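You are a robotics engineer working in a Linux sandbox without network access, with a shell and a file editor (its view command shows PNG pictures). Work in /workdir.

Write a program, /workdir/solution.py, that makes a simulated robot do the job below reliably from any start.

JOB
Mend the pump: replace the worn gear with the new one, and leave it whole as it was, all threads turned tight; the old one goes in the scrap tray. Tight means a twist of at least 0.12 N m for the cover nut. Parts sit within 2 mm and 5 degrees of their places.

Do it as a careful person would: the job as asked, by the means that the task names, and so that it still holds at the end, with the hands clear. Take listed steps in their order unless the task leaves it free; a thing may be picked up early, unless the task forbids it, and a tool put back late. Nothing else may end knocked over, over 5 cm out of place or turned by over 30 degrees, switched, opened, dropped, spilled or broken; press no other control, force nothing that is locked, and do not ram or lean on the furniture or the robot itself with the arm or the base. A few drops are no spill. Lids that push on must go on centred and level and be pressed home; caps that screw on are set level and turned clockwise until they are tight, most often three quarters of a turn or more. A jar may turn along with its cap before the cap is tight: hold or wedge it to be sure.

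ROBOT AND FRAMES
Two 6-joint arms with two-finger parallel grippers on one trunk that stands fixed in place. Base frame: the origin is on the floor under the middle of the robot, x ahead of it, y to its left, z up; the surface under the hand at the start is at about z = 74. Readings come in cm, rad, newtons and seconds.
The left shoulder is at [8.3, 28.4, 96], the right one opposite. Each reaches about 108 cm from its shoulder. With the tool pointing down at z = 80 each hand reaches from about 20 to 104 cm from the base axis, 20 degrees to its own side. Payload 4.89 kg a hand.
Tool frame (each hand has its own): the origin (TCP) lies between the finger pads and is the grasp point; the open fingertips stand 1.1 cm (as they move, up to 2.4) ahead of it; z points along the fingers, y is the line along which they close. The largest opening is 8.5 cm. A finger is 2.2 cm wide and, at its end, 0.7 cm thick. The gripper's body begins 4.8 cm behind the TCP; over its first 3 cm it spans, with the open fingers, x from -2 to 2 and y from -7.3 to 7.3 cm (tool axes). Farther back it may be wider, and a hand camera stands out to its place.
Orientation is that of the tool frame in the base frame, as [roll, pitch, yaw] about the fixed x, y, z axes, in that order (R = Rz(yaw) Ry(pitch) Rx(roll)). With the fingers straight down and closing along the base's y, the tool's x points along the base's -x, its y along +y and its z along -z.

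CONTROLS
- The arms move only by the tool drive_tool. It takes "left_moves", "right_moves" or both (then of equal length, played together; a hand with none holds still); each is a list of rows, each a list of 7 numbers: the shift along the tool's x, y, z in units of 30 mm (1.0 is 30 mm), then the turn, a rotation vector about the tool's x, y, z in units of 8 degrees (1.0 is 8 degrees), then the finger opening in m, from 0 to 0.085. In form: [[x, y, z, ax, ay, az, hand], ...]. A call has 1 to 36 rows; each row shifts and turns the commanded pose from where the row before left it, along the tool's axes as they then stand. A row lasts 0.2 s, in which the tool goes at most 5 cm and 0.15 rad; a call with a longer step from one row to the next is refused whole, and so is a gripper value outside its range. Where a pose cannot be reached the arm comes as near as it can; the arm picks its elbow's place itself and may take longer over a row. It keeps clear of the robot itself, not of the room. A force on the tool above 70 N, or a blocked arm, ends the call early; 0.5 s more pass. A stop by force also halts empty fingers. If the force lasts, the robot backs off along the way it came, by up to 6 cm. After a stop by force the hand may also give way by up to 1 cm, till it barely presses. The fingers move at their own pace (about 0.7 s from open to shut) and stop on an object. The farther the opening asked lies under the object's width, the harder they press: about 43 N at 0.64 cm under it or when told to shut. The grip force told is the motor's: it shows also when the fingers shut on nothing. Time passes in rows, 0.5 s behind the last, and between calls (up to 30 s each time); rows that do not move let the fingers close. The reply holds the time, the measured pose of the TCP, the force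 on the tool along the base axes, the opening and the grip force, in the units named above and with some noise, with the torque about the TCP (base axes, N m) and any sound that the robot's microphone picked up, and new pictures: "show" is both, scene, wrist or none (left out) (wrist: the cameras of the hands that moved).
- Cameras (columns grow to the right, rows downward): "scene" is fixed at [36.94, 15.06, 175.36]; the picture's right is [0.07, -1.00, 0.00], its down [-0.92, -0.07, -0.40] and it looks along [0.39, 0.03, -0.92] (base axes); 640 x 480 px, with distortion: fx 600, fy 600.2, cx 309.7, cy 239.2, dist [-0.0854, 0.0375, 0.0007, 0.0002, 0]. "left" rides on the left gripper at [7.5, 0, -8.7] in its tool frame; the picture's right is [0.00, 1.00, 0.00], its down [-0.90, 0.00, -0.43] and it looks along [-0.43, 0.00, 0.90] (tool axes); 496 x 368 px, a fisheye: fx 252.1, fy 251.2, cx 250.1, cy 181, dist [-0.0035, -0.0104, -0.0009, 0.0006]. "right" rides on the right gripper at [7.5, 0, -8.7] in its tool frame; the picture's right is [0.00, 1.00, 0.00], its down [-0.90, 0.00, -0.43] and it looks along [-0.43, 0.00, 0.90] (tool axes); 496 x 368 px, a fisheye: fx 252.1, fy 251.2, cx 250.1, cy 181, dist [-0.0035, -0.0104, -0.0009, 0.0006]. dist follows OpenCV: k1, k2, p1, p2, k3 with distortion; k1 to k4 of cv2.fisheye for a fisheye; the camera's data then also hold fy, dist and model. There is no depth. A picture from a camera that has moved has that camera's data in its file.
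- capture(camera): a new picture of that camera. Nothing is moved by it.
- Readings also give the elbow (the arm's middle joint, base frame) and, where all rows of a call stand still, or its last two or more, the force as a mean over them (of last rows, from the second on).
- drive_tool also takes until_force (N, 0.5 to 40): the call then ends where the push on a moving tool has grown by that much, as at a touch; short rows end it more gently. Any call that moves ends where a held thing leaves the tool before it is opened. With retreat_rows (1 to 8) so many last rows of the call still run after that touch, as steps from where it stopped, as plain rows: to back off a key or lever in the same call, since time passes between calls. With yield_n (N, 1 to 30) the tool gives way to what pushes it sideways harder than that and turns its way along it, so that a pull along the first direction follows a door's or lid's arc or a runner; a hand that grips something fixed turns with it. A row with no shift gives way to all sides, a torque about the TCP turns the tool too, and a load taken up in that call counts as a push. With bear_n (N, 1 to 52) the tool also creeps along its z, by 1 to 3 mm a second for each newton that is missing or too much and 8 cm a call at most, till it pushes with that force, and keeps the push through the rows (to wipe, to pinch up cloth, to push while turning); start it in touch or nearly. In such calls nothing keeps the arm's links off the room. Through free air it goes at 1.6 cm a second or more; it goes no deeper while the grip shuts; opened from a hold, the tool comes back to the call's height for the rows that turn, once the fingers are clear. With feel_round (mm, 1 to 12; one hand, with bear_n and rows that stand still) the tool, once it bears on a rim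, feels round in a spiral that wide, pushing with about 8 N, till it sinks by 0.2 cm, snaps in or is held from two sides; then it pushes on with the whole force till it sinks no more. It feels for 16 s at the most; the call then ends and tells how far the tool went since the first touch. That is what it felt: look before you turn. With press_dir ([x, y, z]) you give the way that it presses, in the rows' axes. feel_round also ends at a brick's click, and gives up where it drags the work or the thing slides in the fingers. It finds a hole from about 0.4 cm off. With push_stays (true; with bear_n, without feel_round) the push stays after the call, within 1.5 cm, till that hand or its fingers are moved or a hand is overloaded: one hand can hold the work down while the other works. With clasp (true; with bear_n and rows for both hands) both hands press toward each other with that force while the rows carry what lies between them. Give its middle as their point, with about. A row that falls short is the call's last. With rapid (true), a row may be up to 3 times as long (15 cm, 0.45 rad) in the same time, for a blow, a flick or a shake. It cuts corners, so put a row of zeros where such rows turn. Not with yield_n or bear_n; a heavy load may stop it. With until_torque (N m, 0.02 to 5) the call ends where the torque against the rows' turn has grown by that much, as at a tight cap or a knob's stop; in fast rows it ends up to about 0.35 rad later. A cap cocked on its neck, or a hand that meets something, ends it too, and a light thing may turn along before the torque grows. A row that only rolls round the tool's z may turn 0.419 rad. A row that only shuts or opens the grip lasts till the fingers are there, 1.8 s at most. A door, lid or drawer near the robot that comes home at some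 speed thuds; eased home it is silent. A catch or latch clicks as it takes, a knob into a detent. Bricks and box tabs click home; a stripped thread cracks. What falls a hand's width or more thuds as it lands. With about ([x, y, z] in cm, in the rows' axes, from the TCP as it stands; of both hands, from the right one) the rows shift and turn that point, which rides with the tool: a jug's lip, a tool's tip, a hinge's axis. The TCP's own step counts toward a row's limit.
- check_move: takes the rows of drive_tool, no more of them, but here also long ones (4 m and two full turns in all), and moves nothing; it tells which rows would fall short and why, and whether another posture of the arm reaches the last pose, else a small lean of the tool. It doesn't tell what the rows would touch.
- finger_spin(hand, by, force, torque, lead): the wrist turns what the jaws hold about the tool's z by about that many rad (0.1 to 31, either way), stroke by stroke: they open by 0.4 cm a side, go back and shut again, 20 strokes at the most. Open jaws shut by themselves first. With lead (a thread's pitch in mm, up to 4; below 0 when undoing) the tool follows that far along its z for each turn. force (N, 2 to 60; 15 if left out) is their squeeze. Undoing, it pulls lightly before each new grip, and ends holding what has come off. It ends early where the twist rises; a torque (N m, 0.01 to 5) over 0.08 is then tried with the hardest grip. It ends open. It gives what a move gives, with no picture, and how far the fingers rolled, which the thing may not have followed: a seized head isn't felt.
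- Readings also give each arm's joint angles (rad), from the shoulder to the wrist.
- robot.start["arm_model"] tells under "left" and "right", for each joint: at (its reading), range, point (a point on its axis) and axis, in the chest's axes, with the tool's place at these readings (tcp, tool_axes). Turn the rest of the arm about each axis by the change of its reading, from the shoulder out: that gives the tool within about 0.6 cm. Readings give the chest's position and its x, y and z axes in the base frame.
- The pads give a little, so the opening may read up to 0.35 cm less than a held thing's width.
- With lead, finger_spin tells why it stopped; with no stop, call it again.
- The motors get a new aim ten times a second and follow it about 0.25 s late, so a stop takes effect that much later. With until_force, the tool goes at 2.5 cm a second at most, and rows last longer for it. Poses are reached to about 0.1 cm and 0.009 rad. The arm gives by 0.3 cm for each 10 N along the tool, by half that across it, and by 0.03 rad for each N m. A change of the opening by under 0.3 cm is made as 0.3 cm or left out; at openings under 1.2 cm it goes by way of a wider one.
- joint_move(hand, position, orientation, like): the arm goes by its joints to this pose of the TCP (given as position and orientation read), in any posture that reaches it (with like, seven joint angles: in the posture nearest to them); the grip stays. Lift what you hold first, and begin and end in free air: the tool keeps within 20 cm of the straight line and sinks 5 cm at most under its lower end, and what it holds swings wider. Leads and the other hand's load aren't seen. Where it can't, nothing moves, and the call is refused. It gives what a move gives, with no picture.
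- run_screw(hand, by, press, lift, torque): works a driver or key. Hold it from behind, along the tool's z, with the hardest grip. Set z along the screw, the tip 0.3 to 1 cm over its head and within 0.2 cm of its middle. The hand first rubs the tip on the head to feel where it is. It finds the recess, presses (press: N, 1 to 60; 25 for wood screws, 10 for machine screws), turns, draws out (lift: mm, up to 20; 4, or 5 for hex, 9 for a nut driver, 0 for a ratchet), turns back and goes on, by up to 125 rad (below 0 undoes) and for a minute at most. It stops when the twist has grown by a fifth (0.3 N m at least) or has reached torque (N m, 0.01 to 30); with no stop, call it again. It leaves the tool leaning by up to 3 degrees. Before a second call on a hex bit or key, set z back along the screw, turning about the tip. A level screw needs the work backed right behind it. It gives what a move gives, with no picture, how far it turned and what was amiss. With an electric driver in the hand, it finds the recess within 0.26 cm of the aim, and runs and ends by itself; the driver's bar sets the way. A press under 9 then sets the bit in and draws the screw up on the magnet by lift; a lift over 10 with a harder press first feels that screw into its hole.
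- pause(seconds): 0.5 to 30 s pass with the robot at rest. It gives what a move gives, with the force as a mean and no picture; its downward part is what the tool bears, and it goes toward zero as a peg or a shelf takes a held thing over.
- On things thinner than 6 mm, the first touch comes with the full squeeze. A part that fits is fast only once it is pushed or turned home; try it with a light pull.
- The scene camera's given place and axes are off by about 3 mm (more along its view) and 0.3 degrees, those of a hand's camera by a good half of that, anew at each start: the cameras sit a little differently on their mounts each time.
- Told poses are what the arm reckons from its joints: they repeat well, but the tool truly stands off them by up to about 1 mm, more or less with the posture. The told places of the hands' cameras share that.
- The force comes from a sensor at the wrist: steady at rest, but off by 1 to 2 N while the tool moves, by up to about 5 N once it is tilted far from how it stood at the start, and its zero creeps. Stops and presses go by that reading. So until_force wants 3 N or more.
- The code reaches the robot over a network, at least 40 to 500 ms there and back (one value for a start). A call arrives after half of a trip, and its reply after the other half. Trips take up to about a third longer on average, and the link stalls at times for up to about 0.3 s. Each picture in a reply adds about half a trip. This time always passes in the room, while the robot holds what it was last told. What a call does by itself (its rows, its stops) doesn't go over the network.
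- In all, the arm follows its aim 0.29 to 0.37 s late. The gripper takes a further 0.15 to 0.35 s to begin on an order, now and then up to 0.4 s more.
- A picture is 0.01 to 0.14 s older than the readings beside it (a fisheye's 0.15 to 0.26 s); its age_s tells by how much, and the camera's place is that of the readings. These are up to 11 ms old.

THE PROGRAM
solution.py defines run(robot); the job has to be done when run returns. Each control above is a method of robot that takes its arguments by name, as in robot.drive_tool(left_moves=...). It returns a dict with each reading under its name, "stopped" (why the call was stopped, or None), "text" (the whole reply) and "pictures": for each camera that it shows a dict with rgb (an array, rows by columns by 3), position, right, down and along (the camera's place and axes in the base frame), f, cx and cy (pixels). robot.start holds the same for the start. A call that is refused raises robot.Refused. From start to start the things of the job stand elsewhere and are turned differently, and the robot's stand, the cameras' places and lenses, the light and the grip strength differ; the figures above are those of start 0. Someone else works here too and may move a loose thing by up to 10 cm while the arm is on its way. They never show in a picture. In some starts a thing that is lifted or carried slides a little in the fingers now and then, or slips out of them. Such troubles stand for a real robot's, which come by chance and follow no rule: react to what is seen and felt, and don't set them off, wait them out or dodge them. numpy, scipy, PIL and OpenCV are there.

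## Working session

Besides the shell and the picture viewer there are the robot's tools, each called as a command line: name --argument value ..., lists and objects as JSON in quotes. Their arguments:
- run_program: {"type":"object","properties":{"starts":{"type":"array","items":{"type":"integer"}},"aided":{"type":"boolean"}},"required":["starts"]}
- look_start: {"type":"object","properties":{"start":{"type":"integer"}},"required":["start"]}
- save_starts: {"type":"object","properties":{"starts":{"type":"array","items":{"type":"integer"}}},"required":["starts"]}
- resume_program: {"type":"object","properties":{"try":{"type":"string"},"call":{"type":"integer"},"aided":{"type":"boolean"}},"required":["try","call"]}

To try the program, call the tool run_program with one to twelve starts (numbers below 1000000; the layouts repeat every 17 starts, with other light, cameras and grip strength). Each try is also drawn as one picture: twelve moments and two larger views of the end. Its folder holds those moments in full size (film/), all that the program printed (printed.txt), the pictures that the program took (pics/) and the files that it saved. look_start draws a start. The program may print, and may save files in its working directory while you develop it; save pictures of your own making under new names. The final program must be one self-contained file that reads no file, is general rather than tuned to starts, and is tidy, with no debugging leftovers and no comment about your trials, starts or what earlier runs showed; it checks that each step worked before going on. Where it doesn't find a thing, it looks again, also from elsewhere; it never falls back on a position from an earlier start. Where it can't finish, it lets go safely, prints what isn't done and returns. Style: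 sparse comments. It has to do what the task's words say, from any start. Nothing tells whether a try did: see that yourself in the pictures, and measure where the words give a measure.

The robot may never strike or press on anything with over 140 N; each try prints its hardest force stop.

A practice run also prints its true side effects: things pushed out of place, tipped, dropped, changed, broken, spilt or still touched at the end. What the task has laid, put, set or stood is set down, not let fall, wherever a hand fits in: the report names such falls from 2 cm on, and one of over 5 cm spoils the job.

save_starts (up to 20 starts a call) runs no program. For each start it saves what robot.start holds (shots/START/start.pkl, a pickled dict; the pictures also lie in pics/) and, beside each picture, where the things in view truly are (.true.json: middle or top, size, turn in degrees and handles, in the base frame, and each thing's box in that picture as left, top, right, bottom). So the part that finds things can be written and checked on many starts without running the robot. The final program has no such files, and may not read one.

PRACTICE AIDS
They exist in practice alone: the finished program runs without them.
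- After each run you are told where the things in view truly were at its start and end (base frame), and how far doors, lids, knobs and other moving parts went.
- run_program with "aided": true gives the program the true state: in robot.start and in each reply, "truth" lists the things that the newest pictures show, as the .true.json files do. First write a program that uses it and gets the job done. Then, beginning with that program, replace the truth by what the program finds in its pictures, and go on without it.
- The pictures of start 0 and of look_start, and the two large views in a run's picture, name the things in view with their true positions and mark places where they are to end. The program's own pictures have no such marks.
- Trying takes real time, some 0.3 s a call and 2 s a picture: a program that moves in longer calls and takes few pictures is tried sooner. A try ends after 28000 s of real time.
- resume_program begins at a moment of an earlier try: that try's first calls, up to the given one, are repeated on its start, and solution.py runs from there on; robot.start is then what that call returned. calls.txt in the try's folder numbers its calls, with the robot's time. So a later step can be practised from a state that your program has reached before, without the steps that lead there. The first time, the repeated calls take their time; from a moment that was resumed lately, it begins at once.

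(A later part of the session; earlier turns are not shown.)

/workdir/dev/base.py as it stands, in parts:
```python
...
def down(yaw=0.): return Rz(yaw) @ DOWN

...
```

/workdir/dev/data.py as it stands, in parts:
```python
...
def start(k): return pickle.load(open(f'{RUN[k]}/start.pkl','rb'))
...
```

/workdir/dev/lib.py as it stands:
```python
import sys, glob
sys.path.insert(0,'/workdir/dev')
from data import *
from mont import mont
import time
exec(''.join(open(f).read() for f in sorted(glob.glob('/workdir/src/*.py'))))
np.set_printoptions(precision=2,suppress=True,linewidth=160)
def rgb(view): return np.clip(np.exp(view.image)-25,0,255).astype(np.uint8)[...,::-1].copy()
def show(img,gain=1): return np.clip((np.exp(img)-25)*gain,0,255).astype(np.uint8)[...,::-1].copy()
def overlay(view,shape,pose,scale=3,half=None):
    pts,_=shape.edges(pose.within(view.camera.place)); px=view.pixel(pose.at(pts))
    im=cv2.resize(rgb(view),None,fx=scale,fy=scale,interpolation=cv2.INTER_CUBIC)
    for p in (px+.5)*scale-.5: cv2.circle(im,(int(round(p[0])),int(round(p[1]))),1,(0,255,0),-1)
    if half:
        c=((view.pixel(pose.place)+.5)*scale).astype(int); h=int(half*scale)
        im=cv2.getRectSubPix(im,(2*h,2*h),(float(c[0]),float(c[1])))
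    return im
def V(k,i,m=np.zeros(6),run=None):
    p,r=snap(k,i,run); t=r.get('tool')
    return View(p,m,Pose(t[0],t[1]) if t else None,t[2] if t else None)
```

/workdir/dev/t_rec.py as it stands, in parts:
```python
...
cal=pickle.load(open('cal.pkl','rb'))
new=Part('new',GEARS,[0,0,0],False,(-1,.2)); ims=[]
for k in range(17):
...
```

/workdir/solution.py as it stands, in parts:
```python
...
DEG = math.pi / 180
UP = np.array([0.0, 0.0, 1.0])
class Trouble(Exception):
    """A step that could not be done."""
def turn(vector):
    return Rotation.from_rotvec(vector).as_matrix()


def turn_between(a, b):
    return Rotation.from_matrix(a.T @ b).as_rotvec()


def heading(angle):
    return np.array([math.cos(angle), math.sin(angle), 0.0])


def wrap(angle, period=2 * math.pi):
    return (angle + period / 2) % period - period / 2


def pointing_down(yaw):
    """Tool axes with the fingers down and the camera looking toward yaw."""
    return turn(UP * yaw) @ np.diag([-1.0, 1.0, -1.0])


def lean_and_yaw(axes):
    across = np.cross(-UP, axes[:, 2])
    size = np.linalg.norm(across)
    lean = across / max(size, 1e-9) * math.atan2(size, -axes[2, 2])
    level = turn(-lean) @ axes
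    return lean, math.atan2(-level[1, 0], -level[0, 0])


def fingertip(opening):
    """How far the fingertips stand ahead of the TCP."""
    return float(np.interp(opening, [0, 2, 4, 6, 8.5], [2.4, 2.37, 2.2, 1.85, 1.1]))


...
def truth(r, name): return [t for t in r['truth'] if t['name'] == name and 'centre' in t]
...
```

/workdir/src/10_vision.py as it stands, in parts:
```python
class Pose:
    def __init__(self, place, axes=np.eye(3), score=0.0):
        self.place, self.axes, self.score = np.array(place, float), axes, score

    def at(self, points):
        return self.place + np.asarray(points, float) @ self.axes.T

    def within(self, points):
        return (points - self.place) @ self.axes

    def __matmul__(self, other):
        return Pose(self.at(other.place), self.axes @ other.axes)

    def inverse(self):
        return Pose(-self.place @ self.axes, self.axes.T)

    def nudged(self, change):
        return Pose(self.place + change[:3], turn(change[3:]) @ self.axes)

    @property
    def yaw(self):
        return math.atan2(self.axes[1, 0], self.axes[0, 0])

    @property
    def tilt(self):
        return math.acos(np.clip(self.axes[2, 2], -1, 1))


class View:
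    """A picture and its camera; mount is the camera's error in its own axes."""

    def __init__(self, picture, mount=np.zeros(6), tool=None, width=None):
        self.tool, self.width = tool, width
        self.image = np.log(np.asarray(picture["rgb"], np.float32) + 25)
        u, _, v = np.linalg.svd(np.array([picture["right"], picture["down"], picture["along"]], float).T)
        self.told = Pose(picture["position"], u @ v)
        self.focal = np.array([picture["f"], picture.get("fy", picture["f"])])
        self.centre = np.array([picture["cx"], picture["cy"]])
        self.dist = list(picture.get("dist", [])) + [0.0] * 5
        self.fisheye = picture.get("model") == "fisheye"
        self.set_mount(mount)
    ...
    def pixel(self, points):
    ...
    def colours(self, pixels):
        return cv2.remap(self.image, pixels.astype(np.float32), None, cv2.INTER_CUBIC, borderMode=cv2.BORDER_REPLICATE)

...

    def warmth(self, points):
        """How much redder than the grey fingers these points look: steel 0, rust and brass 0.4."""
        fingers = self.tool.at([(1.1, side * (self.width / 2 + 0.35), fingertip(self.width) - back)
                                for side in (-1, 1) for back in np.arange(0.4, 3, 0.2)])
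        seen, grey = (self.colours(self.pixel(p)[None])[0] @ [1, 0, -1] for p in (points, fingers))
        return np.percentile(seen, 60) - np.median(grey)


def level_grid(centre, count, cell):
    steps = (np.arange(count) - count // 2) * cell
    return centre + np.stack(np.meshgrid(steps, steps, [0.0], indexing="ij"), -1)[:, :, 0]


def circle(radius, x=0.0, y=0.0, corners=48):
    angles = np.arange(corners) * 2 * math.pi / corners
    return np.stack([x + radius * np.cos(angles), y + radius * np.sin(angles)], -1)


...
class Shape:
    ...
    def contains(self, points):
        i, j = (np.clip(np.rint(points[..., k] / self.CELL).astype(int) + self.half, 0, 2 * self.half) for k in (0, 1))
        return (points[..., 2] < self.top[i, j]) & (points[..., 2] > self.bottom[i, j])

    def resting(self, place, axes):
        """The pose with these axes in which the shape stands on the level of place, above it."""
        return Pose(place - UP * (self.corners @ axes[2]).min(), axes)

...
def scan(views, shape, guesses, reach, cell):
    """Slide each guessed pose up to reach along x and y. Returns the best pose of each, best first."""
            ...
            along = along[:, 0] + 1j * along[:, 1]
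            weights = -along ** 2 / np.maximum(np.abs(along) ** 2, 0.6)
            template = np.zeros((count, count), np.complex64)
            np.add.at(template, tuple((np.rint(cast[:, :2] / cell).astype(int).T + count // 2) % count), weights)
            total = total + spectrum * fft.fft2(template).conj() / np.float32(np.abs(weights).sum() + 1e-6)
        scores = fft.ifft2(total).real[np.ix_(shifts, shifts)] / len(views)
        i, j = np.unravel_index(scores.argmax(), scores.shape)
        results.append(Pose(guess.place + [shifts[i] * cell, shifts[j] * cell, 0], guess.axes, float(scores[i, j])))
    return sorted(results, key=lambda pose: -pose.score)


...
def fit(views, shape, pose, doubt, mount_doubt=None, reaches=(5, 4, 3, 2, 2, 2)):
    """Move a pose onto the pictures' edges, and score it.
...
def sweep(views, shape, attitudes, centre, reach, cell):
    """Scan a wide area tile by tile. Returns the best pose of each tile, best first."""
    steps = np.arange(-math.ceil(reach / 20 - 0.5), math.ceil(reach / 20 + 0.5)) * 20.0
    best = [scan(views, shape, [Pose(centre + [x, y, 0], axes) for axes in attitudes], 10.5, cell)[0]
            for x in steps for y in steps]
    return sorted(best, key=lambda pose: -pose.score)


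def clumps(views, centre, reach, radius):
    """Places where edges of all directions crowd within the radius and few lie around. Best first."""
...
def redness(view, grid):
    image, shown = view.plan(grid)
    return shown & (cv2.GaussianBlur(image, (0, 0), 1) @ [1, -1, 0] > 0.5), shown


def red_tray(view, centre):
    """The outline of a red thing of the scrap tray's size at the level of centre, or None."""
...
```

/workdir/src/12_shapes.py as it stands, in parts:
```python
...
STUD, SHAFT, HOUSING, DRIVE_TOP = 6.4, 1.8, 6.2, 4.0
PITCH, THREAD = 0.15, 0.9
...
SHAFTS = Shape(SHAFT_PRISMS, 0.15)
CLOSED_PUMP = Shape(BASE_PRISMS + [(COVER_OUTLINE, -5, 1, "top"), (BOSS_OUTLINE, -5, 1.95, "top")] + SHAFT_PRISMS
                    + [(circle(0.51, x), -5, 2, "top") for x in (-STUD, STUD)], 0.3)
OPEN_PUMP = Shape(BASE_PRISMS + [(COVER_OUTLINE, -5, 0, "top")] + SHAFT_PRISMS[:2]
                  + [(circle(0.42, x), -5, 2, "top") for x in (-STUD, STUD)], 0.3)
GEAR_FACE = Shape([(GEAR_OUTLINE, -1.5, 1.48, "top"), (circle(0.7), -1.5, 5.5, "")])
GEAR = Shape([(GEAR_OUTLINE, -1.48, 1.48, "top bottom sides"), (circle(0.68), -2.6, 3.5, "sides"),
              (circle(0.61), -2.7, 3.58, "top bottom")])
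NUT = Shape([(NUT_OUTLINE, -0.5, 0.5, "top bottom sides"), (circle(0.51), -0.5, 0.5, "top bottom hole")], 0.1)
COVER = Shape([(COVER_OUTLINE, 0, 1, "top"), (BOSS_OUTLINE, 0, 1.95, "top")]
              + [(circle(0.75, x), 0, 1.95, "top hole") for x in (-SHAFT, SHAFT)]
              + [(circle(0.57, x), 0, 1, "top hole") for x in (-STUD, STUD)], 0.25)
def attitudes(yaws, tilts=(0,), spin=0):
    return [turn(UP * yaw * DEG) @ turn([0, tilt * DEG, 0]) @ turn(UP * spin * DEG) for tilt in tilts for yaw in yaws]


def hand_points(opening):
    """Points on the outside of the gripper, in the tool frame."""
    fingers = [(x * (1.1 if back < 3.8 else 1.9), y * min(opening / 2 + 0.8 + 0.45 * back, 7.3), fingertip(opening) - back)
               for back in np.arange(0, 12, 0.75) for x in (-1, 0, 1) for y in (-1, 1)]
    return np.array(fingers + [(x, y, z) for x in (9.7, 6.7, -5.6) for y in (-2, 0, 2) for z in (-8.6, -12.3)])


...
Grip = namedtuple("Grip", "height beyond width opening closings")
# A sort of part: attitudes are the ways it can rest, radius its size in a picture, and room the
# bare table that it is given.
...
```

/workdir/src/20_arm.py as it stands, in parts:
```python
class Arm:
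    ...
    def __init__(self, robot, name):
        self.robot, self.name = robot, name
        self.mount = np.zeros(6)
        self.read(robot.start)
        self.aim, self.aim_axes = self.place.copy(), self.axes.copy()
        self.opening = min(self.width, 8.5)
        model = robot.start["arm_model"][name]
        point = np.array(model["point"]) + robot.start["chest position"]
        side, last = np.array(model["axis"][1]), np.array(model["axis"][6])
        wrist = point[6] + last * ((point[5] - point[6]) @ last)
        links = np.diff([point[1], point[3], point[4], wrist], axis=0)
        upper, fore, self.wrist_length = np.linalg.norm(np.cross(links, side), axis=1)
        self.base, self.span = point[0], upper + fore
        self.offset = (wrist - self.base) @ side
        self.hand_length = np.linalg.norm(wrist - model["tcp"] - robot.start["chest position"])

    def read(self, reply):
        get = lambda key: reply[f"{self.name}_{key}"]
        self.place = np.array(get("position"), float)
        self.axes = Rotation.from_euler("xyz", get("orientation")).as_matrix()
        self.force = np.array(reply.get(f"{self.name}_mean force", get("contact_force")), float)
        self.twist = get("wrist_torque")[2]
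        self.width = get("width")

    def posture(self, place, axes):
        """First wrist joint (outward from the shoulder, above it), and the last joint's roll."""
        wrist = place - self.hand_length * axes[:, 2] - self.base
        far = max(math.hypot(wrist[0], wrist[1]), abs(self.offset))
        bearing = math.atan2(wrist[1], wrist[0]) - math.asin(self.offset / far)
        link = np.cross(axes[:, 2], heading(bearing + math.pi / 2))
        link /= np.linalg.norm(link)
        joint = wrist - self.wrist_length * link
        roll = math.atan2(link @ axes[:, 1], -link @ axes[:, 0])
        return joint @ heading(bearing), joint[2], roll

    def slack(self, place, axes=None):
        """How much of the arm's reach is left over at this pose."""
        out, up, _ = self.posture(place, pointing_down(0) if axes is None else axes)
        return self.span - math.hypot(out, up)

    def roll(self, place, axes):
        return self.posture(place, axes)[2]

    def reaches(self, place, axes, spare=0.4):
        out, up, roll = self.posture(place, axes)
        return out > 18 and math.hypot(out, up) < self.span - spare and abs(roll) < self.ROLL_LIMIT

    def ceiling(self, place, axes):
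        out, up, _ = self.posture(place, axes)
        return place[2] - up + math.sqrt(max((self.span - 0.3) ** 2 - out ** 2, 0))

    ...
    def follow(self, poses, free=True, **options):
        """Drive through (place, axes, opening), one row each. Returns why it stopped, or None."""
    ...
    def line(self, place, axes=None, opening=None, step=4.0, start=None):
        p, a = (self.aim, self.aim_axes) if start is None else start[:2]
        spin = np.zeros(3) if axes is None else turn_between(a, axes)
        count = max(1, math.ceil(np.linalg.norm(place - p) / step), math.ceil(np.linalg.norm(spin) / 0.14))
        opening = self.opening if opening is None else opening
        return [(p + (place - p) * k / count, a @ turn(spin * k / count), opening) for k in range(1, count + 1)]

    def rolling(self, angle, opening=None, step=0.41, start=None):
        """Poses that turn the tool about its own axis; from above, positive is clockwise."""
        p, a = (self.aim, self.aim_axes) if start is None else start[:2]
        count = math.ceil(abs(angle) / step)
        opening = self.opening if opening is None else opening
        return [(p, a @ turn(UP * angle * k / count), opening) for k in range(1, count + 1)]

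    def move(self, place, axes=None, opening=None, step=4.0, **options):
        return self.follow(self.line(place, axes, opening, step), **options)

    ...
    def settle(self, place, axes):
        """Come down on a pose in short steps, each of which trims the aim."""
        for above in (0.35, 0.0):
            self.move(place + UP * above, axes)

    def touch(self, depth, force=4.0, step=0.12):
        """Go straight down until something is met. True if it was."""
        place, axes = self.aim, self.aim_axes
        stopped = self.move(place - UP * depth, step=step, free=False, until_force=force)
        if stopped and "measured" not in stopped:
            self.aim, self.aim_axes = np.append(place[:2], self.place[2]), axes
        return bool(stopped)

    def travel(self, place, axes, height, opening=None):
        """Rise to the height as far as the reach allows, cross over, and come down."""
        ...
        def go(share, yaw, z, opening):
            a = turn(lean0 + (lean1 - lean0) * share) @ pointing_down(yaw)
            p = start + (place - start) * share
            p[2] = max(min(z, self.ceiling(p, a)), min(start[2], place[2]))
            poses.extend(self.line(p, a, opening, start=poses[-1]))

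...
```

View /workdir/v/a.png

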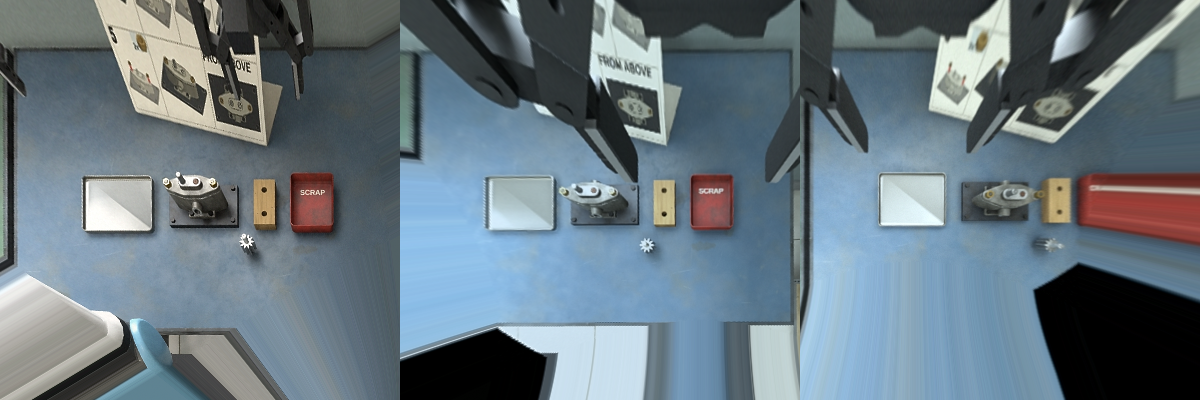

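```bash
cd /workdir && python3 - <<'E'
s=open('src/10_vision.py').read()
s=s.replace('''    return shown & (cv2.GaussianBlur(image, (0, 0), 1) @ [1, -1, 0] > 0.5), shown
''','''    red, green, blue = np.moveaxis(cv2.GaussianBlur(image, (0, 0), 1), -1, 0)
    return shown & (red - np.maximum(green, 2 * green - blue) > 0.2), shown
''')
s=s.replace('''    def warmth(self, points):
        """How much redder than the grey fingers these points look: steel 0, rust and brass 0.4."""''','''    def tint(self, points):
        """The colour at these points, measured against that of the grey fingers."""''')
s=s.replace('''        seen, grey = (self.colours(self.pixel(p)[None])[0] @ [1, 0, -1] for p in (points, fingers))
        return np.percentile(seen, 60) - np.median(grey)
''','''        seen, grey = (np.median(self.colours(self.pixel(p)[None])[0], axis=0) for p in (points, fingers))
        return seen - grey
''')
open('src/10_vision.py','w').write(s)
s=open('src/12_shapes.py').read()
a=s.index('# A sort of part')
s=s[:a]+'''# A sort of part: the ways it can rest, its size in a picture, the least score that counts as
# seeing it, and the bare table that it is given when laid down.
Sort = namedtuple("Sort", "shape attitudes radius sure room upright_grip lying_grip")
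REST_TILTS = (0, 43, 90, 123)
NUTS = Sort(NUT, attitudes(range(0, 60, 6)) + attitudes(range(0, 180, 15), [90]), 1.0, 0.33, 4.5,
            Grip(0, 0.32, 1.7, 2.8, range(0, 360, 60)), Grip(0, 0.5, 1.85, 3.0, range(0, 360, 30)))
GEARS = Sort(GEAR, attitudes(range(0, 36, 6), [0, 180]) + attitudes(range(0, 360, 10), REST_TILTS[1:], 18), 2.1, 0.26, 6.0,
             Grip(2.55, 0.7, 1.4, 3.0, range(0, 360, 18)), Grip(0, 0.9, 4.2, 5.6, range(0, 360, 18)))
COVERS = Sort(COVER, attitudes(range(0, 180, 3)), 7.7, 0.4, 9.5,
              Grip(1.5, 0.35, 2.68, 4.2, (90, 270)), Grip(0.5, 0.3, 5.7, 7.0, (90, 270)))


def rusty(tint):
    return tint[0] - tint[2] > 0.18


def brassy(tint):
    return tint[0] - tint[2] > 0.2 or tint[0] > 0.7


class Part:
    def __init__(self, name, sort, seat, fitted=True, coloured=lambda tint: True):
        self.name, self.sort, self.seat, self.fitted, self.coloured = name, sort, Pose(seat), fitted, coloured
        self.pose = None

    @property
    def upright(self):
        return self.pose.tilt < 20 * DEG

    @property
    def grip(self):
        return self.sort.upright_grip if self.upright else self.sort.lying_grip

    def guesses(self, views, place, level, cell):
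        shape = self.sort.shape
        return scan(views, shape, [shape.resting(np.append(place[:2], level), axes) for axes in self.sort.attitudes], 2.5, cell)

    def recognise(self, views, place, levels):
        """This part's pose within a few cm of place, on one of the levels, or None."""
        shape, cell = self.sort.shape, 0.08 if self.sort.radius < 3 else 0.12
        guesses = sorted((guess for level in levels for guess in self.guesses(views, place, level, cell)), key=best_first)
        pose = min((fit(views, shape, guess, [1, 1, 0.15, 0, 0, 0.2], reaches=(3, 2, 2))[0] for guess in guesses[:4]), key=best_first)
        askew = fit(views, shape, pose, [1, 1, 0.5, 0.15, 0.15, 0.2], reaches=(4, 3, 2, 2))[0]
        if askew.score > pose.score + (0.06 if pose.tilt < 0.1 else 0):
            pose = askew
        ring = pose.place + np.c_[circle(0.68), np.full(48, 0.5)]
        seen = pose.score > self.sort.sure and any(self.coloured(view.tint(ring)) for view in views)
        DEBUG('recognise', self.name, seen, round(pose.score, 2), pose.place.round(2), round(pose.tilt / DEG), round(pose.yaw / DEG, 1), [view.tint(ring).round(2) for view in views])
        return pose if seen else None
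'''
open('src/12_shapes.py','w').write(s)
s=open('src/10_vision.py').read()
s=s.replace("key=lambda pose: -pose.score","key=best_first")
s=s.replace('''class View:''','''def best_first(pose):
    return -pose.score


class View:''')
open('src/10_vision.py','w').write(s)
s=open('src/20_arm.py').read()
s=s.replace("        self.mount = np.zeros(6)\n","        self.mount, self.pump = np.zeros(6), None\n")
s=s.replace('''    def posture(self, place, axes):''','''    @property
    def tool(self):
        return Pose(self.place, self.axes)

    def look(self):
        picture = self.robot.capture(camera=self.name)["pictures"][self.name]
        return View(picture, self.mount, self.tool, self.width)

    def look_down(self, place, yaw, height):
        """A picture with the open hand over place, or as near to that as it reaches."""
        place, axes = np.append(place[:2], height), pointing_down(yaw)
        inward = np.append((self.base - place)[:2], 0)
        inward /= np.linalg.norm(inward)
        while self.slack(place, axes) < 0.6:
            place = place + 0.5 * inward
        while self.posture(place, axes)[0] < 24:
            place = place - 0.5 * inward
        self.travel(place, axes, height, 8.5)
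        return self.look()

    def posture(self, place, axes):''')
open('src/20_arm.py','w').write(s)
E
cat > src/30_job.py <<'E'


class Job:
    def __init__(self, robot):
        self.robot = robot
        self.arms = [Arm(robot, "left"), Arm(robot, "right")]
        self.parked, self.arm, self.pump, self.tray = [], None, None, None
        self.held, self.survey, self.done = None, [], []
        self.table = 74.0
        self.nuts = [Part("cover nut", NUTS, [x, 0, 1.5], coloured=brassy) for x in (STUD, -STUD)]
        self.cover = Part("cover", COVERS, [0, 0, 0])
        self.worn = Part("worn gear", GEARS, [-SHAFT, 0, -1.5], coloured=rusty)
        self.new = Part("new gear", GEARS, [-SHAFT, 0, -1.5], False, lambda tint: not rusty(tint))
        self.parts = self.nuts + [self.cover, self.worn, self.new]
        self.steps = [("find the pump", self.find_pump), ("find the new gear", self.locate, self.new),
                      ("take off the first nut", self.take_off, self.nuts[0]),
                      ("take off the second nut", self.take_off, self.nuts[1]),
                      ("take off the cover", self.take_off, self.cover),
                      ("put the worn gear in the scrap tray", self.scrap),
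                      ("fit the new gear", self.fit_gear), ("fit the cover", self.fit_cover),
                      ("tighten the first nut", self.fit_nut, self.nuts[0]),
                      ("tighten the second nut", self.fit_nut, self.nuts[1])]

    def mend(self):
        for name, step, *parts in self.steps:
            for _ in range(6):
                try:
                    DEBUG('STEP', name)
                    step(*parts)
                    break
                except (Trouble, self.robot.Refused) as trouble:
                    print(f"Could not {name} yet: {trouble}.")
                    self.let_go()
            else:
                return
            self.done.append(name)

    # Hands

    @property
    def clear(self):
        """The level above everything that stands around the pump."""
        return self.table + HOUSING + DRIVE_TOP + 0.8

    def park(self, arm):
        if arm not in self.parked:
            arm.travel(np.array([42, math.copysign(38, arm.base[1]), self.table + 34]), pointing_down(0), self.table + 26)
            self.parked.append(arm)

    def use(self, arm):
        for other in self.arms:
            if other is not arm:
                self.park(other)
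        self.arm, self.parked = arm, [other for other in self.arms if other is not arm]
        return arm

    def hand_for(self, place, spare=1.0):
        """The hand at work if it reaches place with ease, else the one that reaches it best."""
        place = np.append(place[:2], self.table + 10)
        if self.arm and self.arm.slack(place) > spare:
            return self.arm
        return max(self.arms, key=lambda arm: arm.slack(place))

    def hand_at_pump(self, part):
        """Takes a hand into use for the part's seat, with the pump measured by its own camera."""
        arm = self.use(self.hand_for((self.pump @ part.seat).place))
        if not arm.pump:
            self.measure_pump(arm, self.pump)
        return arm

    def let_go(self):
        """After a mishap: set down what is held, open the hand and raise it."""
        arm = self.arm
        try:
            if self.held:
                self.check_hold()
                self.rise()
                self.lay_aside(self.bare_table())
        except (Trouble, self.robot.Refused):
            pass
        try:
            if self.held:
                arm.touch(arm.place[2] - self.table, step=0.3)
                self.release()
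            if arm:
                arm.grip(max(arm.opening, min(arm.width + 1.2, 8.5)))
                arm.move(np.append(arm.aim[:2], max(arm.aim[2], min(self.clear + 2.5, arm.ceiling(arm.aim, arm.aim_axes)))))
        except (Trouble, self.robot.Refused) as trouble:
            print(f"The {arm.name} hand is not clear: {trouble}.")

    # Looking

    def scene(self):
        return View(self.robot.capture(camera="scene")["pictures"]["scene"])

    def overview(self, place):
        arm = self.use(self.hand_for(place, -8))
        return [arm.look_down(place, yaw * DEG, self.table + 29) for yaw in (-90, 90)] + [self.scene()]

    def find_pump(self):
        stations = [np.array([x, y, self.table + HOUSING]) for x, y in ((60, 0), (60, 35), (60, -35))]
        views = [View(picture) for picture in self.robot.start["pictures"].values()]
        for station in [None] + stations:
            views = views if station is None else self.overview(station)
            for guess in sweep(views, CLOSED_PUMP, attitudes(range(0, 180, 4)), stations[0] + [15, 0, 0], 50, 0.3)[:2]:
                DEBUG('pump guess', guess.place, guess.score)
                if guess.score < 0.15 or max(arm.slack(guess.place) for arm in self.arms) < 0:
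                    continue
                ends = guess.at([[-STUD, 0, 4], [STUD, 0, 4]])
                arm = self.use(max(self.arms, key=lambda arm: min(arm.slack(end) for end in ends)))
                view = arm.look_down(guess.place, -90 * DEG, self.table + 30)
                turned = [Pose(guess.place, axes) for axes in attitudes(range(0, 180, 2))]
                pose = scan([view], CLOSED_PUMP, turned, 8, 0.2)[0]
                DEBUG('pump close', pose.place, pose.score)
                if pose.score > 0.35:
                    return self.measure_pump(arm, pose)
        raise Trouble("no pump in sight")

    def measure_pump(self, arm, rough):
        """Fit the pump's pose and the error of this hand's camera to views from several sides."""
        shape = CLOSED_PUMP if self.cover.fitted else OPEN_PUMP
        views = [arm.look_down(rough.place, yaw * DEG, self.table + height)
                 for yaw, height in ((-90, 28), (-90, 14), (0, 14), (90, 14), (90, 28))]
        mount_doubt = [0.25, 0.25, 0.3, 0.005, 0.005, 0.005]
        pose, _ = fit(views, shape, rough, [1, 1, 0.5, 0, 0, 0.1], mount_doubt, (8, 6, 4, 3, 2))
        if not self.pump:
            pose = scan(views, SHAFTS, [pose, pose @ Pose([0, 0, 0], turn(UP * math.pi))], 0, 0.08)[0]
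        DEBUG('seen pump', pose.place, pose.score)
        pose.place[2] = self.feel_housing(arm, pose)
        pose, mount = fit(views, shape, pose, [1, 1, 0, 0, 0, 0.1], mount_doubt, (6, 4, 3, 2, 2, 2))
        DEBUG('pump', arm.name, pose.place.round(2), round(pose.yaw / DEG, 2), pose.score, mount.round(3))
        if pose.score < 0.35:
            raise Trouble("the pump could not be measured")
        arm.pump, arm.mount = pose, mount
        if not self.pump:
            self.pump, self.table, self.survey = pose, pose.place[2] - HOUSING, [views[0], views[-1], self.scene()]
            for nut in self.nuts:
                seats = [pose @ Pose(nut.seat.place, axes) for axes in attitudes(range(-30, 30, 6))]
                seen, _ = fit(views[1:4], NUT, scan(views[1:4], NUT, seats, 0.2, 0.08)[0], [0.1, 0.1, 0.1, 0, 0, 0.1], reaches=(2, 2))
                nut.seat.axes = pose.axes.T @ seen.axes
                DEBUG('nut seat', pose.within(seen.place).round(2), round(nut.seat.yaw / DEG, 1), seen.score)

    def feel_housing(self, arm, pump):
        """The level of the housing's top, felt with a fingertip beside the nearer stud."""
        stud = max(pump.at([[-STUD, 0, 0], [STUD, 0, 0]]), key=arm.slack)
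        top = 1.0 if self.cover.fitted else 0.0
        ahead = arm.ahead(stud)
        axes = pointing_down(ahead + wrap(pump.yaw + math.pi / 2 - ahead, math.pi))
        arm.travel(stud + UP * (top + fingertip(3) + 1.0), axes, self.clear + 2.5, 3.0)
        if not arm.touch(2.0, step=0.1):
            raise Trouble("the pump is not where it was seen")
        level = arm.place[2] - fingertip(3) - top
        arm.move(arm.aim + UP)
        return level

    def near_pump(self, place, margin=0.0):
        x, y, _ = np.abs(self.pump.within(place))
        return x < 8 + margin and y < 4 + margin

    def leads(self, part):
        """Places where a part may be: where it last was, then what pictures from above suggest."""
        last = [part.pose.place] if part.pose else []
        yield from last
        stations = [self.pump.place + [x, y, 0] for x, y in ((0, 0), (-18, 0), (-8, -26), (-8, 26))]
        for station in ([None] if self.survey else []) + last + stations:
            if station is None:
                station, views, self.survey = self.pump.place, self.survey, []
            else:
                station = np.array([min(station[0], self.pump.place[0]), station[1], 0])
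                views = self.overview(station)
            centre = np.append(station[:2], self.table + part.sort.shape.resting(UP * 0, np.eye(3)).place[2])
            if part is self.cover:
                found = sweep(views, COVER, COVERS.attitudes[::2], centre, 30, 0.2)
            else:
                found = clumps(views, centre, 32, part.sort.radius)
            others = [other.pose.place for other in self.parts if other.pose and not other.fitted and other is not part]
            found = [pose for pose in found if not self.near_pump(pose.place, 1.5)
                     and max(arm.slack(pose.place) for arm in self.arms) > -10
                     and all(np.linalg.norm((pose.place - other)[:2]) > 2 for other in others)][:6]
            for pose in found:
                pose.score += part.guesses(views, pose.place, self.table, 0.14)[0].score
            DEBUG('leads', [(pose.place.round(1), round(pose.score, 2)) for pose in sorted(found, key=best_first)])
            yield from (pose.place for pose in sorted(found, key=best_first)[:2])

    def locate(self, part):
        for place in self.leads(part):
            arm = self.use(self.hand_for(place))
            yaws = sorted((-35 * DEG, 35 * DEG), key=lambda yaw: abs(yaw - lean_and_yaw(arm.axes)[1]))
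            views = [arm.look_down(place + 2.5 * heading(yaw), yaw, self.clear + 2) for yaw in yaws]
            levels = [0, 1.1, 2.1] + [HOUSING, HOUSING + 1, HOUSING + 2] * int(self.near_pump(place, 1))
            pose = part.recognise(views, place, self.table + np.array(levels))
            if pose:
                if part is self.cover and abs(wrap(pose.yaw - part.pose.yaw)) > math.pi / 2:
                    pose.axes = pose.axes @ turn(UP * math.pi)
                part.pose = pose
                return
        raise Trouble(f"the {part.name} is not in sight")

    def bare_table(self):
        """A fresh map of the table in front of the pump: grid points and the room at each."""
        arm, place = self.arm, self.pump.place - [16, 0, 0]
        if self.held:
            arm.travel(np.append(place[:2], self.table + 26), pointing_down(0), self.table + 26)
        view = arm.look() if self.held else arm.look_down(place, 0, self.table + 30)
        grid = level_grid(np.append(place[:2], self.table), 280, 0.25)
        return grid, bare_table(view, grid)

    # Picking up and setting down

    def grips(self, part, arm, most_lean):
        """Tool poses that grip the part where it lies, clear of the pump and the table. Best first."""
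        grip, pose, options = part.grip, part.pose, []
        solid = CLOSED_PUMP if self.cover.fitted else OPEN_PUMP
        snug, ample = hand_points(grip.opening + 0.3), hand_points(grip.opening + 2.5)
        for closing in grip.closings:
            across = pose.axes @ heading(closing * DEG)
            for pitch in range(-180, 180, 5):
                along = turn(across * pitch * DEG) @ -pose.axes[:, 2]
                lean = math.acos(np.clip(-along[2], -1, 1))
                if lean > most_lean + pose.tilt * part.upright:
                    continue
                axes = np.stack([np.cross(across, along), across, along], 1)
                corner = 1.1 * abs(math.sin(pitch * DEG)) * part.upright
                tool = Pose(pose.at([0, 0, grip.height + corner]) + along * (grip.beyond - fingertip(grip.width)), axes)
                points = tool.at(snug)
                if (not arm.reaches(tool.place, axes) or not arm.reaches(tool.place - 3 * along, axes, 0.2)
                        or points[:, 2].min() < self.table or solid.contains(self.pump.within(points)).any()):
                    continue
                tight = solid.contains(self.pump.within(tool.at(ample))).any()
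                tool.score = -lean - 0.3 * tight - 0.1 * abs(lean_and_yaw(axes)[1]) - 0.3 * abs(across[2])
                tool.score -= abs(pitch * DEG) * part.upright
                options.append(tool)
        return sorted(options, key=best_first)

    def pick(self, part, tool):
        arm, grip = self.arm, part.grip
        above = tool.place - 3 * tool.axes[:, 2]
        arm.travel(above, tool.axes, self.clear + 2.5, grip.opening)
        if not part.fitted:
            score = scan([arm.look()], part.sort.shape, [part.pose], 0.25, 0.08)[0].score
            DEBUG('before grip', round(score, 2), round(part.pose.score, 2))
            if score < 0.4 * part.pose.score:
                raise Trouble(f"the {part.name} has moved")
        arm.move(tool.place, step=0.4, free=False, until_force=6)
        if np.linalg.norm(arm.place - tool.place) > 0.6:
            arm.move(above)
            raise Trouble(f"something is in the way at the {part.name}")
        arm.grip(0)
        DEBUG('gripped', part.name, arm.width, (arm.place - tool.place).round(2), arm.force)
        if abs(arm.width - grip.width) > 0.3:
            arm.grip(grip.opening)
            raise Trouble(f"the fingers missed the {part.name}")
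        held = arm.tool.inverse() @ part.pose
        held.place[1] -= held.at([0, 0, grip.height])[1]
        self.held = part, held, arm.width
        if arm.move(arm.aim + UP * (4.2 if part.fitted else 1.5), step=0.4, free=False, until_force=15):
            self.check_hold()
            arm.move(tool.place, step=0.4, free=False, until_force=6)
            self.release()
            raise Trouble(f"the {part.name} is stuck")
        part.fitted = False
        self.check_hold()

    def check_hold(self):
        part, held, width = self.held
        part.pose = self.arm.tool @ held
        if self.arm.width < width - 0.5:
            self.held, part.fitted = None, False
            raise Trouble(f"the {part.name} slipped out of the fingers")

    def carrying_height(self):
        part, held, _ = self.held
        return self.clear - ((Pose([0, 0, 0], self.arm.axes) @ held).at(part.sort.shape.corners)[:, 2]).min()

    def rise(self):
        arm = self.arm
        arm.move(np.append(arm.aim[:2], max(arm.aim[2], min(self.carrying_height(), arm.ceiling(arm.aim, arm.aim_axes)))))

    def carry(self, place, axes):
        self.arm.travel(place, axes, self.carrying_height() + 0.3)
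        self.check_hold()

    def release(self, back=3.0):
        arm, (part, held, width) = self.arm, self.held
        part.pose, self.held = arm.tool @ held, None
        arm.grip(min(width + 1.4, 8.5))
        arm.move(arm.aim - back * arm.aim_axes[:, 2], step=1.0)

    def set_down(self, tool):
        """Lower what is held from just above the tool pose until it stands, and let it go."""
        arm = self.arm
        met = arm.touch(arm.aim[2] - tool.place[2] + 0.8, step=0.15)
        DEBUG('set down', met, (arm.place - tool.place).round(2))
        self.check_hold()
        if not met:
            raise Trouble(f"there is nothing under the {self.held[0].name}")
        self.release()

    def lay_aside(self, table, taker=None):
        """Set the held part on bare table within the taker's reach, as near upright as the hand can turn it."""
        arm, (part, held, width), (grid, room) = self.arm, self.held, table
        pose, hand = arm.tool @ held, hand_points(width + 1.4)
        wanted = part.sort.room + 4 * (not part.upright)
        spots, rooms = grid[::6, ::6].reshape(-1, 3), room[::6, ::6].ravel()
        cost = np.linalg.norm(spots - pose.place, axis=1) - 2 * np.minimum(rooms, wanted + 2)
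        spots = [spots[k] for k in np.argsort(cost) if rooms[k] > part.sort.room and spots[k, 0] < self.pump.place[0]
                 and all(a.slack(spots[k] + UP * 8) > 3 for a in (arm, taker or arm))]
        hinge = np.cross(UP, pose.axes[:, 2])
        hinge /= max(np.linalg.norm(hinge), 1e-9)
        for tilt in REST_TILTS:
            axes = turn(hinge * (tilt * DEG - pose.tilt)) @ pose.axes
            if (axes @ held.axes.T)[2, 2] > -math.cos(58 * DEG):
                continue
            for spot in spots[:120]:
                for yaw in sorted(range(-180, 180, 15), key=abs):
                    tool = part.sort.shape.resting(spot, turn(UP * yaw * DEG) @ axes) @ held.inverse()
                    points = tool.at(hand)
                    low = points[points[:, 2] < self.table + 12]
                    cells = np.clip(np.rint((low - grid[0, 0])[:, :2] / 0.25).astype(int), 0, len(grid) - 1)
                    wrist = tool.place - arm.hand_length * tool.axes[:, 2]
                    if (arm.reaches(tool.place, tool.axes, 1.0) and arm.reaches(tool.place + UP * 8, tool.axes)
                            and min(34, spot[0] - 5) < wrist[0] < spot[0] + 5 and room[tuple(cells.T)].min() > 0):
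                        DEBUG('lay', part.name, tilt, spot, yaw, round(math.degrees(math.acos(-tool.axes[2, 2]))))
                        self.carry(tool.place + UP * 2.0, tool.axes)
                        return self.set_down(tool)
        raise Trouble(f"there is no room for the {part.name}")

    def fetch(self, part, arm, suits=lambda tool: True):
        """Get the part upright into this hand, standing it up or handing it over by the table if need be."""
        for _ in range(7):
            if part.fitted:
                part.pose = (arm.pump or self.pump) @ part.seat
            else:
                self.locate(part)
            tools = [tool for tool in self.grips(part, arm, 1 * DEG) if suits(tool)] if part.upright else []
            if tools:
                self.use(arm)
                return self.pick(part, tools[0])
            choices = [(tools[0], helper) for helper in self.arms for tools in [self.grips(part, helper, 33 * DEG)] if tools]
            if not choices:
                raise Trouble(f"no hand can get at the {part.name}")
            tool, helper = max(choices, key=lambda choice: choice[0].score + 0.2 * (choice[1] is self.arm))
            self.use(helper)
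            table = self.bare_table()
            self.pick(part, tool)
            self.lay_aside(table, arm)
        raise Trouble(f"the {part.name} does not stay upright")

    # Threads

    def stroke(self, way, height, span=math.inf, step=0.41, **options):
        """Grip a nut anew and turn it; way is 1 to tighten, -1 to undo. Returns the angle and any stop."""
        arm = self.arm
        back = (way * arm.roll(arm.place, arm.axes) + 163 * DEG) // (60 * DEG) * 60 * DEG
        if height is not None:
            arm.grip(2.7)
            arm.follow(arm.rolling(-way * back, start=(np.append(arm.aim[:2], height), arm.aim_axes)) or arm.line(arm.aim))
            arm.grip(0)
        if abs(arm.width - NUTS.upright_grip.width) > 0.3:
            raise Trouble("the fingers missed the nut")
        before = way * arm.roll(arm.place, arm.axes)
        stopped = arm.follow(arm.rolling(way * min(span, 160 * DEG - before), step=step), free=False, **options)
        DEBUG('stroke', round((way * arm.roll(arm.place, arm.axes) - before) / DEG), arm.place.round(2), arm.force, arm.twist, arm.width, stopped)
        return way * arm.roll(arm.place, arm.axes) - before, stopped

    def nut_holds(self):
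        """A light pull tells whether the gripped nut is on its thread."""
        arm, place, before = self.arm, self.arm.aim, self.arm.place[2]
        arm.move(place + UP * 0.45, step=0.15, free=False)
        DEBUG('pull', round(arm.place[2] - before, 2), arm.force)
        holds = arm.force[2] - self.idle_force < -4
        arm.move(place, step=0.3, free=False)
        return holds

    def nut_grips(self, nut, way):
        """Tool poses on the flats of the seated nut, those with the longest stroke ahead first."""
        arm, grip = self.arm, NUTS.upright_grip
        seat = arm.pump @ nut.seat
        place = seat.place + UP * (fingertip(grip.width) - grip.beyond)
        tools = [Pose(place, pointing_down(seat.yaw + (90 + closing) * DEG)) for closing in grip.closings]
        return sorted((tool for tool in tools if arm.reaches(tool.place, tool.axes, 0)), key=lambda tool: way * arm.roll(place, tool.axes))

    def unscrew(self, nut):
        arm, turns = self.arm, 0
        tool = self.nut_grips(nut, -1)[0]
        arm.travel(tool.place + UP * 2.2, tool.axes, self.clear + 2.5, 2.7)
        self.idle_force = arm.force[2]
        arm.settle(tool.place + UP * 0.05, tool.axes)
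        while turns < THREAD / PITCH + 0.3 or self.nut_holds():
            if turns > 2 * THREAD / PITCH:
                raise Trouble("the nut does not come off")
            angle, stopped = self.stroke(-1, tool.place[2] + min(PITCH * (turns + 0.4), THREAD))
            if stopped:
                raise Trouble(f"the nut does not turn ({stopped})")
            turns += angle / (2 * math.pi)
        self.held = nut, tool.inverse() @ arm.pump @ nut.seat, arm.width
        nut.fitted = False
        arm.move(arm.aim + UP, step=0.3, free=False, until_force=10)
        self.check_hold()

    def fit_nut(self, nut):
        arm = self.hand_at_pump(nut)
        if nut.fitted:
            self.take_off(nut)
        self.fetch(nut, arm)
        tool, held = self.nut_grips(nut, 1)[0], self.held[1]
        place = tool.place - tool.axes @ (held.place * [1, 1, 0])
        self.carry(place + UP * 2.6, tool.axes)
        self.idle_force = arm.force[2]
        for shift in SEARCH[:5]:
            arm.settle(place + shift + UP * 1.8, arm.aim_axes)
            met = arm.touch(1.5, step=0.1)
            DEBUG('nut on stud', met, (arm.place - place).round(2))
            self.check_hold()
            if met:
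                arm.move(arm.aim - UP * 0.15, free=False)
                angle, _ = self.stroke(1, None)
                self.check_hold()
                if self.nut_holds():
                    break
            arm.move(place + UP * 2.6)
            arm.follow(arm.rolling(arm.roll(place, tool.axes) - arm.roll(place, arm.aim_axes)) or arm.line(arm.aim))
        else:
            raise Trouble("the nut does not take the thread")
        nut.fitted, self.held = True, None
        arm.grip(2.7)
        arm.move(np.append(tool.place[:2], arm.aim[2]))
        left = THREAD / PITCH * 2 * math.pi - angle
        while True:
            height = tool.place[2] + max(PITCH * (left / (2 * math.pi) - 0.4), 0)
            if left > 60 * DEG:
                span = (left - 45 * DEG) if left < 360 * DEG else math.inf
                angle, stopped = self.stroke(1, height, span, until_torque=0.08)
            else:
                angle, stopped = self.stroke(1, height, step=0.05, until_torque=0.18)
                if stopped:
                    break
            left -= angle
            if left < -4 * math.pi or (stopped and left > 2 * math.pi):
                raise Trouble("the nut does not run down its thread")
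        DEBUG('left', round((left - angle) / DEG), arm.twist)
        arm.grip(2.7)
        arm.move(arm.aim + UP * 2.5)

    # The steps

    def take_off(self, part):
        arm = self.hand_at_pump(part)
        table = self.bare_table()
        if part.fitted and part.sort is NUTS:
            self.unscrew(part)
        else:
            self.fetch(part, arm)
        self.lay_aside(table)

    def find_tray(self):
        level = np.append(self.pump.place[:2], self.table + 3)
        stations = [self.pump.place + [-4, y, 0] for y in (-30, 30, 0)]
        if self.tray is None:
            views = [View(picture) for picture in self.robot.start["pictures"].values()]
            self.tray = next((tray for view in views for tray in [red_tray(view, level)] if tray is not None), None)
        for station in ([] if self.tray is None else [self.tray.mean(0)]) + stations:
            view = self.use(self.hand_for(station, -12)).look_down(station, 0, self.table + 28)
            self.tray = red_tray(view, level)
            if self.tray is not None:
                DEBUG('tray', self.tray.mean(0))
                return
        raise Trouble("the scrap tray is not in sight")

    def depth_in_tray(self, place):
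        return cv2.pointPolygonTest(self.tray, (float(place[0]), float(place[1])), True)

    def scrap(self):
        worn = self.worn
        self.find_tray()
        spots = level_grid(np.append(self.tray.mean(0), self.table + 0.4), 13, 0.6).reshape(-1, 3)
        spots = sorted((spot for spot in spots if self.depth_in_tray(spot) > 4.5), key=lambda spot: np.linalg.norm(spot[:2] - self.tray.mean(0)))
        source = (self.pump @ worn.seat if worn.fitted else worn.pose).place
        arms = sorted(self.arms, key=lambda arm: (arm.slack(source + UP * 4) < 1, not arm.pump))
        options = [(arm, spot) for arm in arms for spot in spots if arm.slack(spot + UP * 14) > 0.5]
        if not options:
            raise Trouble("the scrap tray is out of reach")
        arm, spot = options[0]
        self.fetch(worn, arm)
        tool = GEAR.resting(spot, turn(UP * -lean_and_yaw(arm.axes)[1]) @ worn.pose.axes) @ self.held[1].inverse()
        self.carry(tool.place + UP * 4, tool.axes)
        red, shown = redness(arm.look(), level_grid(spot, 40, 0.25))
        DEBUG('red', red.sum() / max(shown.sum(), 1))
        if red.sum() < 0.45 * shown.sum():
            raise Trouble("the scrap tray has moved")
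        self.set_down(tool)
        self.find_tray()
        if self.depth_in_tray(worn.pose.place) < 2:
            raise Trouble("the worn gear is not in the scrap tray")

    def insert(self, part, seats, entry, tolerance, twists):
        """Fetch a part and lower it from the entry height into one of its like seats."""
        arm = self.arm

        def homes(held):
            tools = [seat @ held.inverse() for seat in seats]
            tools = [tool for tool in tools if arm.reaches(tool.place, tool.axes) and abs(tool.axes[:, 1] @ self.pump.axes[:, 0]) < 0.35]
            return sorted(tools, key=lambda tool: abs(arm.roll(tool.place, tool.axes)))

        self.fetch(part, arm, lambda tool: homes(tool.inverse() @ part.pose))
        tool = homes(self.held[1])[0]
        self.carry(tool.place + UP * (entry + 0.7), tool.axes)
        for shift, twist in zip(SEARCH, twists):
            arm.settle(tool.place + shift + UP * entry, turn(UP * twist * DEG) @ tool.axes)
            DEBUG('entry', (arm.place - tool.place).round(2), (turn_between(tool.axes, arm.axes) / DEG).round(2))
            met = arm.touch(entry + 0.6, force=5, step=0.15)
            DEBUG('insert', part.name, met, (arm.place - tool.place).round(2), arm.force)
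            self.check_hold()
            if arm.place[2] - tool.place[2] < tolerance:
                self.release()
                part.fitted = True
                return
        raise Trouble(f"the {part.name} does not go in")

    def fit_gear(self):
        arm = self.hand_at_pump(self.new)
        drive = arm.pump @ Pose([SHAFT, 0, -1.5])
        views = [arm.look_down(drive.place + 5 * heading(yaw), yaw, self.clear + 2) for yaw in (-40 * DEG, 40 * DEG)]
        guess = scan(views, GEAR_FACE, [drive @ Pose([0, 0, 0], axes) for axes in attitudes(range(0, 36, 3))], 0.1, 0.08)[0]
        drive, _ = fit(views, GEAR_FACE, guess, [0.05, 0.05, 0, 0, 0, 0.1], reaches=(2, 2))
        DEBUG('drive', round(wrap(drive.yaw - arm.pump.yaw, 36 * DEG) / DEG, 1), drive.score, arm.pump.within(drive.place))
        # A gap of the new gear has to meet a tooth of the drive gear.
        spin = 18 * DEG - (drive.yaw - arm.pump.yaw)
        seats = [arm.pump @ Pose(self.new.seat.place, turn(UP * spin) @ axes) for axes in attitudes(range(0, 360, 36))]
        self.insert(self.new, seats, 3.9, 1.0, (0, 0, 4, -4, 0))

    def fit_cover(self):
        arm = self.hand_at_pump(self.cover)
        self.insert(self.cover, [arm.pump @ self.cover.seat], 4.5, 1.0, (0, 0, 0, 0, 0, 1, -1))


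SEARCH = np.array([[0, 0, 0], [0.1, 0, 0], [-0.1, 0, 0], [0, 0.1, 0], [0, -0.1, 0], [0, 0, 0], [0, 0, 0]])


def run(robot):
    job = Job(robot)
    job.mend()
    if job.arm:
        job.park(job.arm)
    missing = [step[0] for step in job.steps if step[0] not in job.done]
    print("Not done: " + "; ".join(missing) + "." if missing else "The pump is mended.")
E
cat > dev/debug.py <<'E'


import pickle as _pk, traceback as _tb
_S = {'t': 0, 'n': 0, 'f': None}
def DEBUG(*a):
    if _S['f'] is None: _S['f'] = open('debug.txt', 'w')
    print(f"{_S['t']:6.1f}", *a, file=_S['f'], flush=True)
_print = print
def print(*a, **k):
    _print(*a, **k)
    if not k: DEBUG('PRINT', *a)
_read = Arm.read
def _r(self, reply):
    _S['t'] = reply.get('time', 0); _read(self, reply)
    if reply.get('stopped') and 'force on the tool changed' not in reply['stopped']: DEBUG('STOP', reply['stopped'])
Arm.read = _r
_look = Arm.look
def _l(self):
    r = self.robot.capture(camera=self.name); r['tool'] = (self.place.copy(), self.axes.copy(), self.width); r['mount'] = self.mount
    _pk.dump(r, open(f"snap_{_S['n']:03d}_{self.name}_t{_S['t']:.0f}.pkl", 'wb')); _S['n'] += 1
    return View(r['pictures'][self.name], self.mount, self.tool, self.width)
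Arm.look = _l
_run = run
def run(robot):
    np.set_printoptions(precision=2, suppress=True, linewidth=200)
    try: _run(robot)
    except Exception: DEBUG(_tb.format_exc()); raise
E
cat > mk.sh <<'E'
#!/bin/sh
cd /workdir
if [ "$1" = final ]; then cat src/*.py | grep -v '^ *DEBUG(' > solution.py; else cat src/*.py dev/debug.py $1 > solution.py; fi
python3 -m pyflakes solution.py 2>/dev/null; python3 -c "import solution"
E
chmod +x mk.sh; ./mk.sh; echo "DEBUG=lambda *a: None" >> dev/lib.py; cd dev; sed -i 's/,False,(-1,.2))/,False)/' t_rec.py; python3 - <<'E'
from lib import *
for k in range(17):
    c=np.array(truth(start(k),'pump cover')[0]['centre']); c[2]=77
    b=[red_tray(View(p),c) for p in start(k)['pictures'].values()]
    t=time.time(); r=sweep([View(p) for p in start(k)['pictures'].values()],CLOSED_PUMP,attitudes(range(0,180,4)),np.array([75,0,80.2]),50,.3)
    print(k,[None if x is None else (x.mean(0)-c[:2]).round(1).tolist() for x in b],r[0].place-c,np.array([x.score for x in r[:3]]),round(time.time()-t,1))
E
```

```text
0 [[-0.6, -33.1], [-0.8, -33.3], [-1.1, -32.4]] [-0.3  0.1  3.2] [0.53 0.27 0.24] 6.2
1 [[0.0, -33.7], [-1.2, -33.9], [-0.4, -32.4]] [0.2 0.7 3.2] [0.4  0.37 0.27] 9.3
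2 [[0.2, -33.3], [-0.5, -33.6], [-1.1, -31.5]] [ 0.  -0.2  3.2] [0.41 0.31 0.3 ] 7.5
3 [[-0.6, -33.1], [-0.3, -33.6], None] [-0.2  0.   3.2] [0.56 0.27 0.26] 13.7
4 [[-0.6, -33.8], [-0.8, -33.6], [-0.9, -32.0]] [-0.4 -0.5  3.2] [0.38 0.34 0.29] 15.3
5 [[-0.4, -32.9], [0.0, -33.6], [-0.2, -32.5]] [0.1 0.  3.2] [0.56 0.27 0.25] 13.1
6 [[-0.4, -33.6], [-0.6, -33.3], [-0.9, -32.4]] [-0.2 -0.3  3.2] [0.48 0.3  0.29] 15.3
7 [[0.4, -33.0], [-1.1, -33.5], [-0.4, -32.2]] [0.7 0.  3.2] [0.36 0.25 0.24] 12.6
8 [[-0.9, -33.8], [-0.8, -33.8], None] [ 0.2 -0.2  3.2] [0.39 0.32 0.26] 15.5
9 [[0.4, -31.1], [-0.3, -33.6], [0.0, -32.1]] [-0.2  0.   3.2] [0.53 0.26 0.23] 16.0
10 [[-1.2, -33.0], [-0.9, -33.4], [-1.3, -30.9]] [-0.6 -0.2  3.2] [0.49 0.25 0.23] 10.6
11 [[0.8, -33.6], [-0.3, -33.5], [-0.3, -32.2]] [ 0.5 -0.3  3.2] [0.44 0.28 0.27] 11.1
12 [[-0.2, -33.1], [-0.6, -33.0], None] [0.1 0.  3.2] [0.47 0.29 0.24] 14.2
13 [[-0.4, -33.3], [-1.1, -33.8], [-0.3, -32.0]] [ 0.  -0.2  3.2] [0.55 0.25 0.25] 15.7
14 [None, [-0.2, -33.3], [0.0, -31.7]] [-0.4 -0.5  3.2] [0.38 0.3  0.29] 12.4
15 [[0.1, -33.2], [-0.8, -33.3], [-0.8, -32.4]] [0.5 0.2 3.2] [0.34 0.26 0.26] 13.2
16 [[-0.2, -33.3], [-1.2, -33.3], [-0.9, -32.0]] [0.2 0.3 3.2] [0.31 0.26 0.26] 10.6
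```

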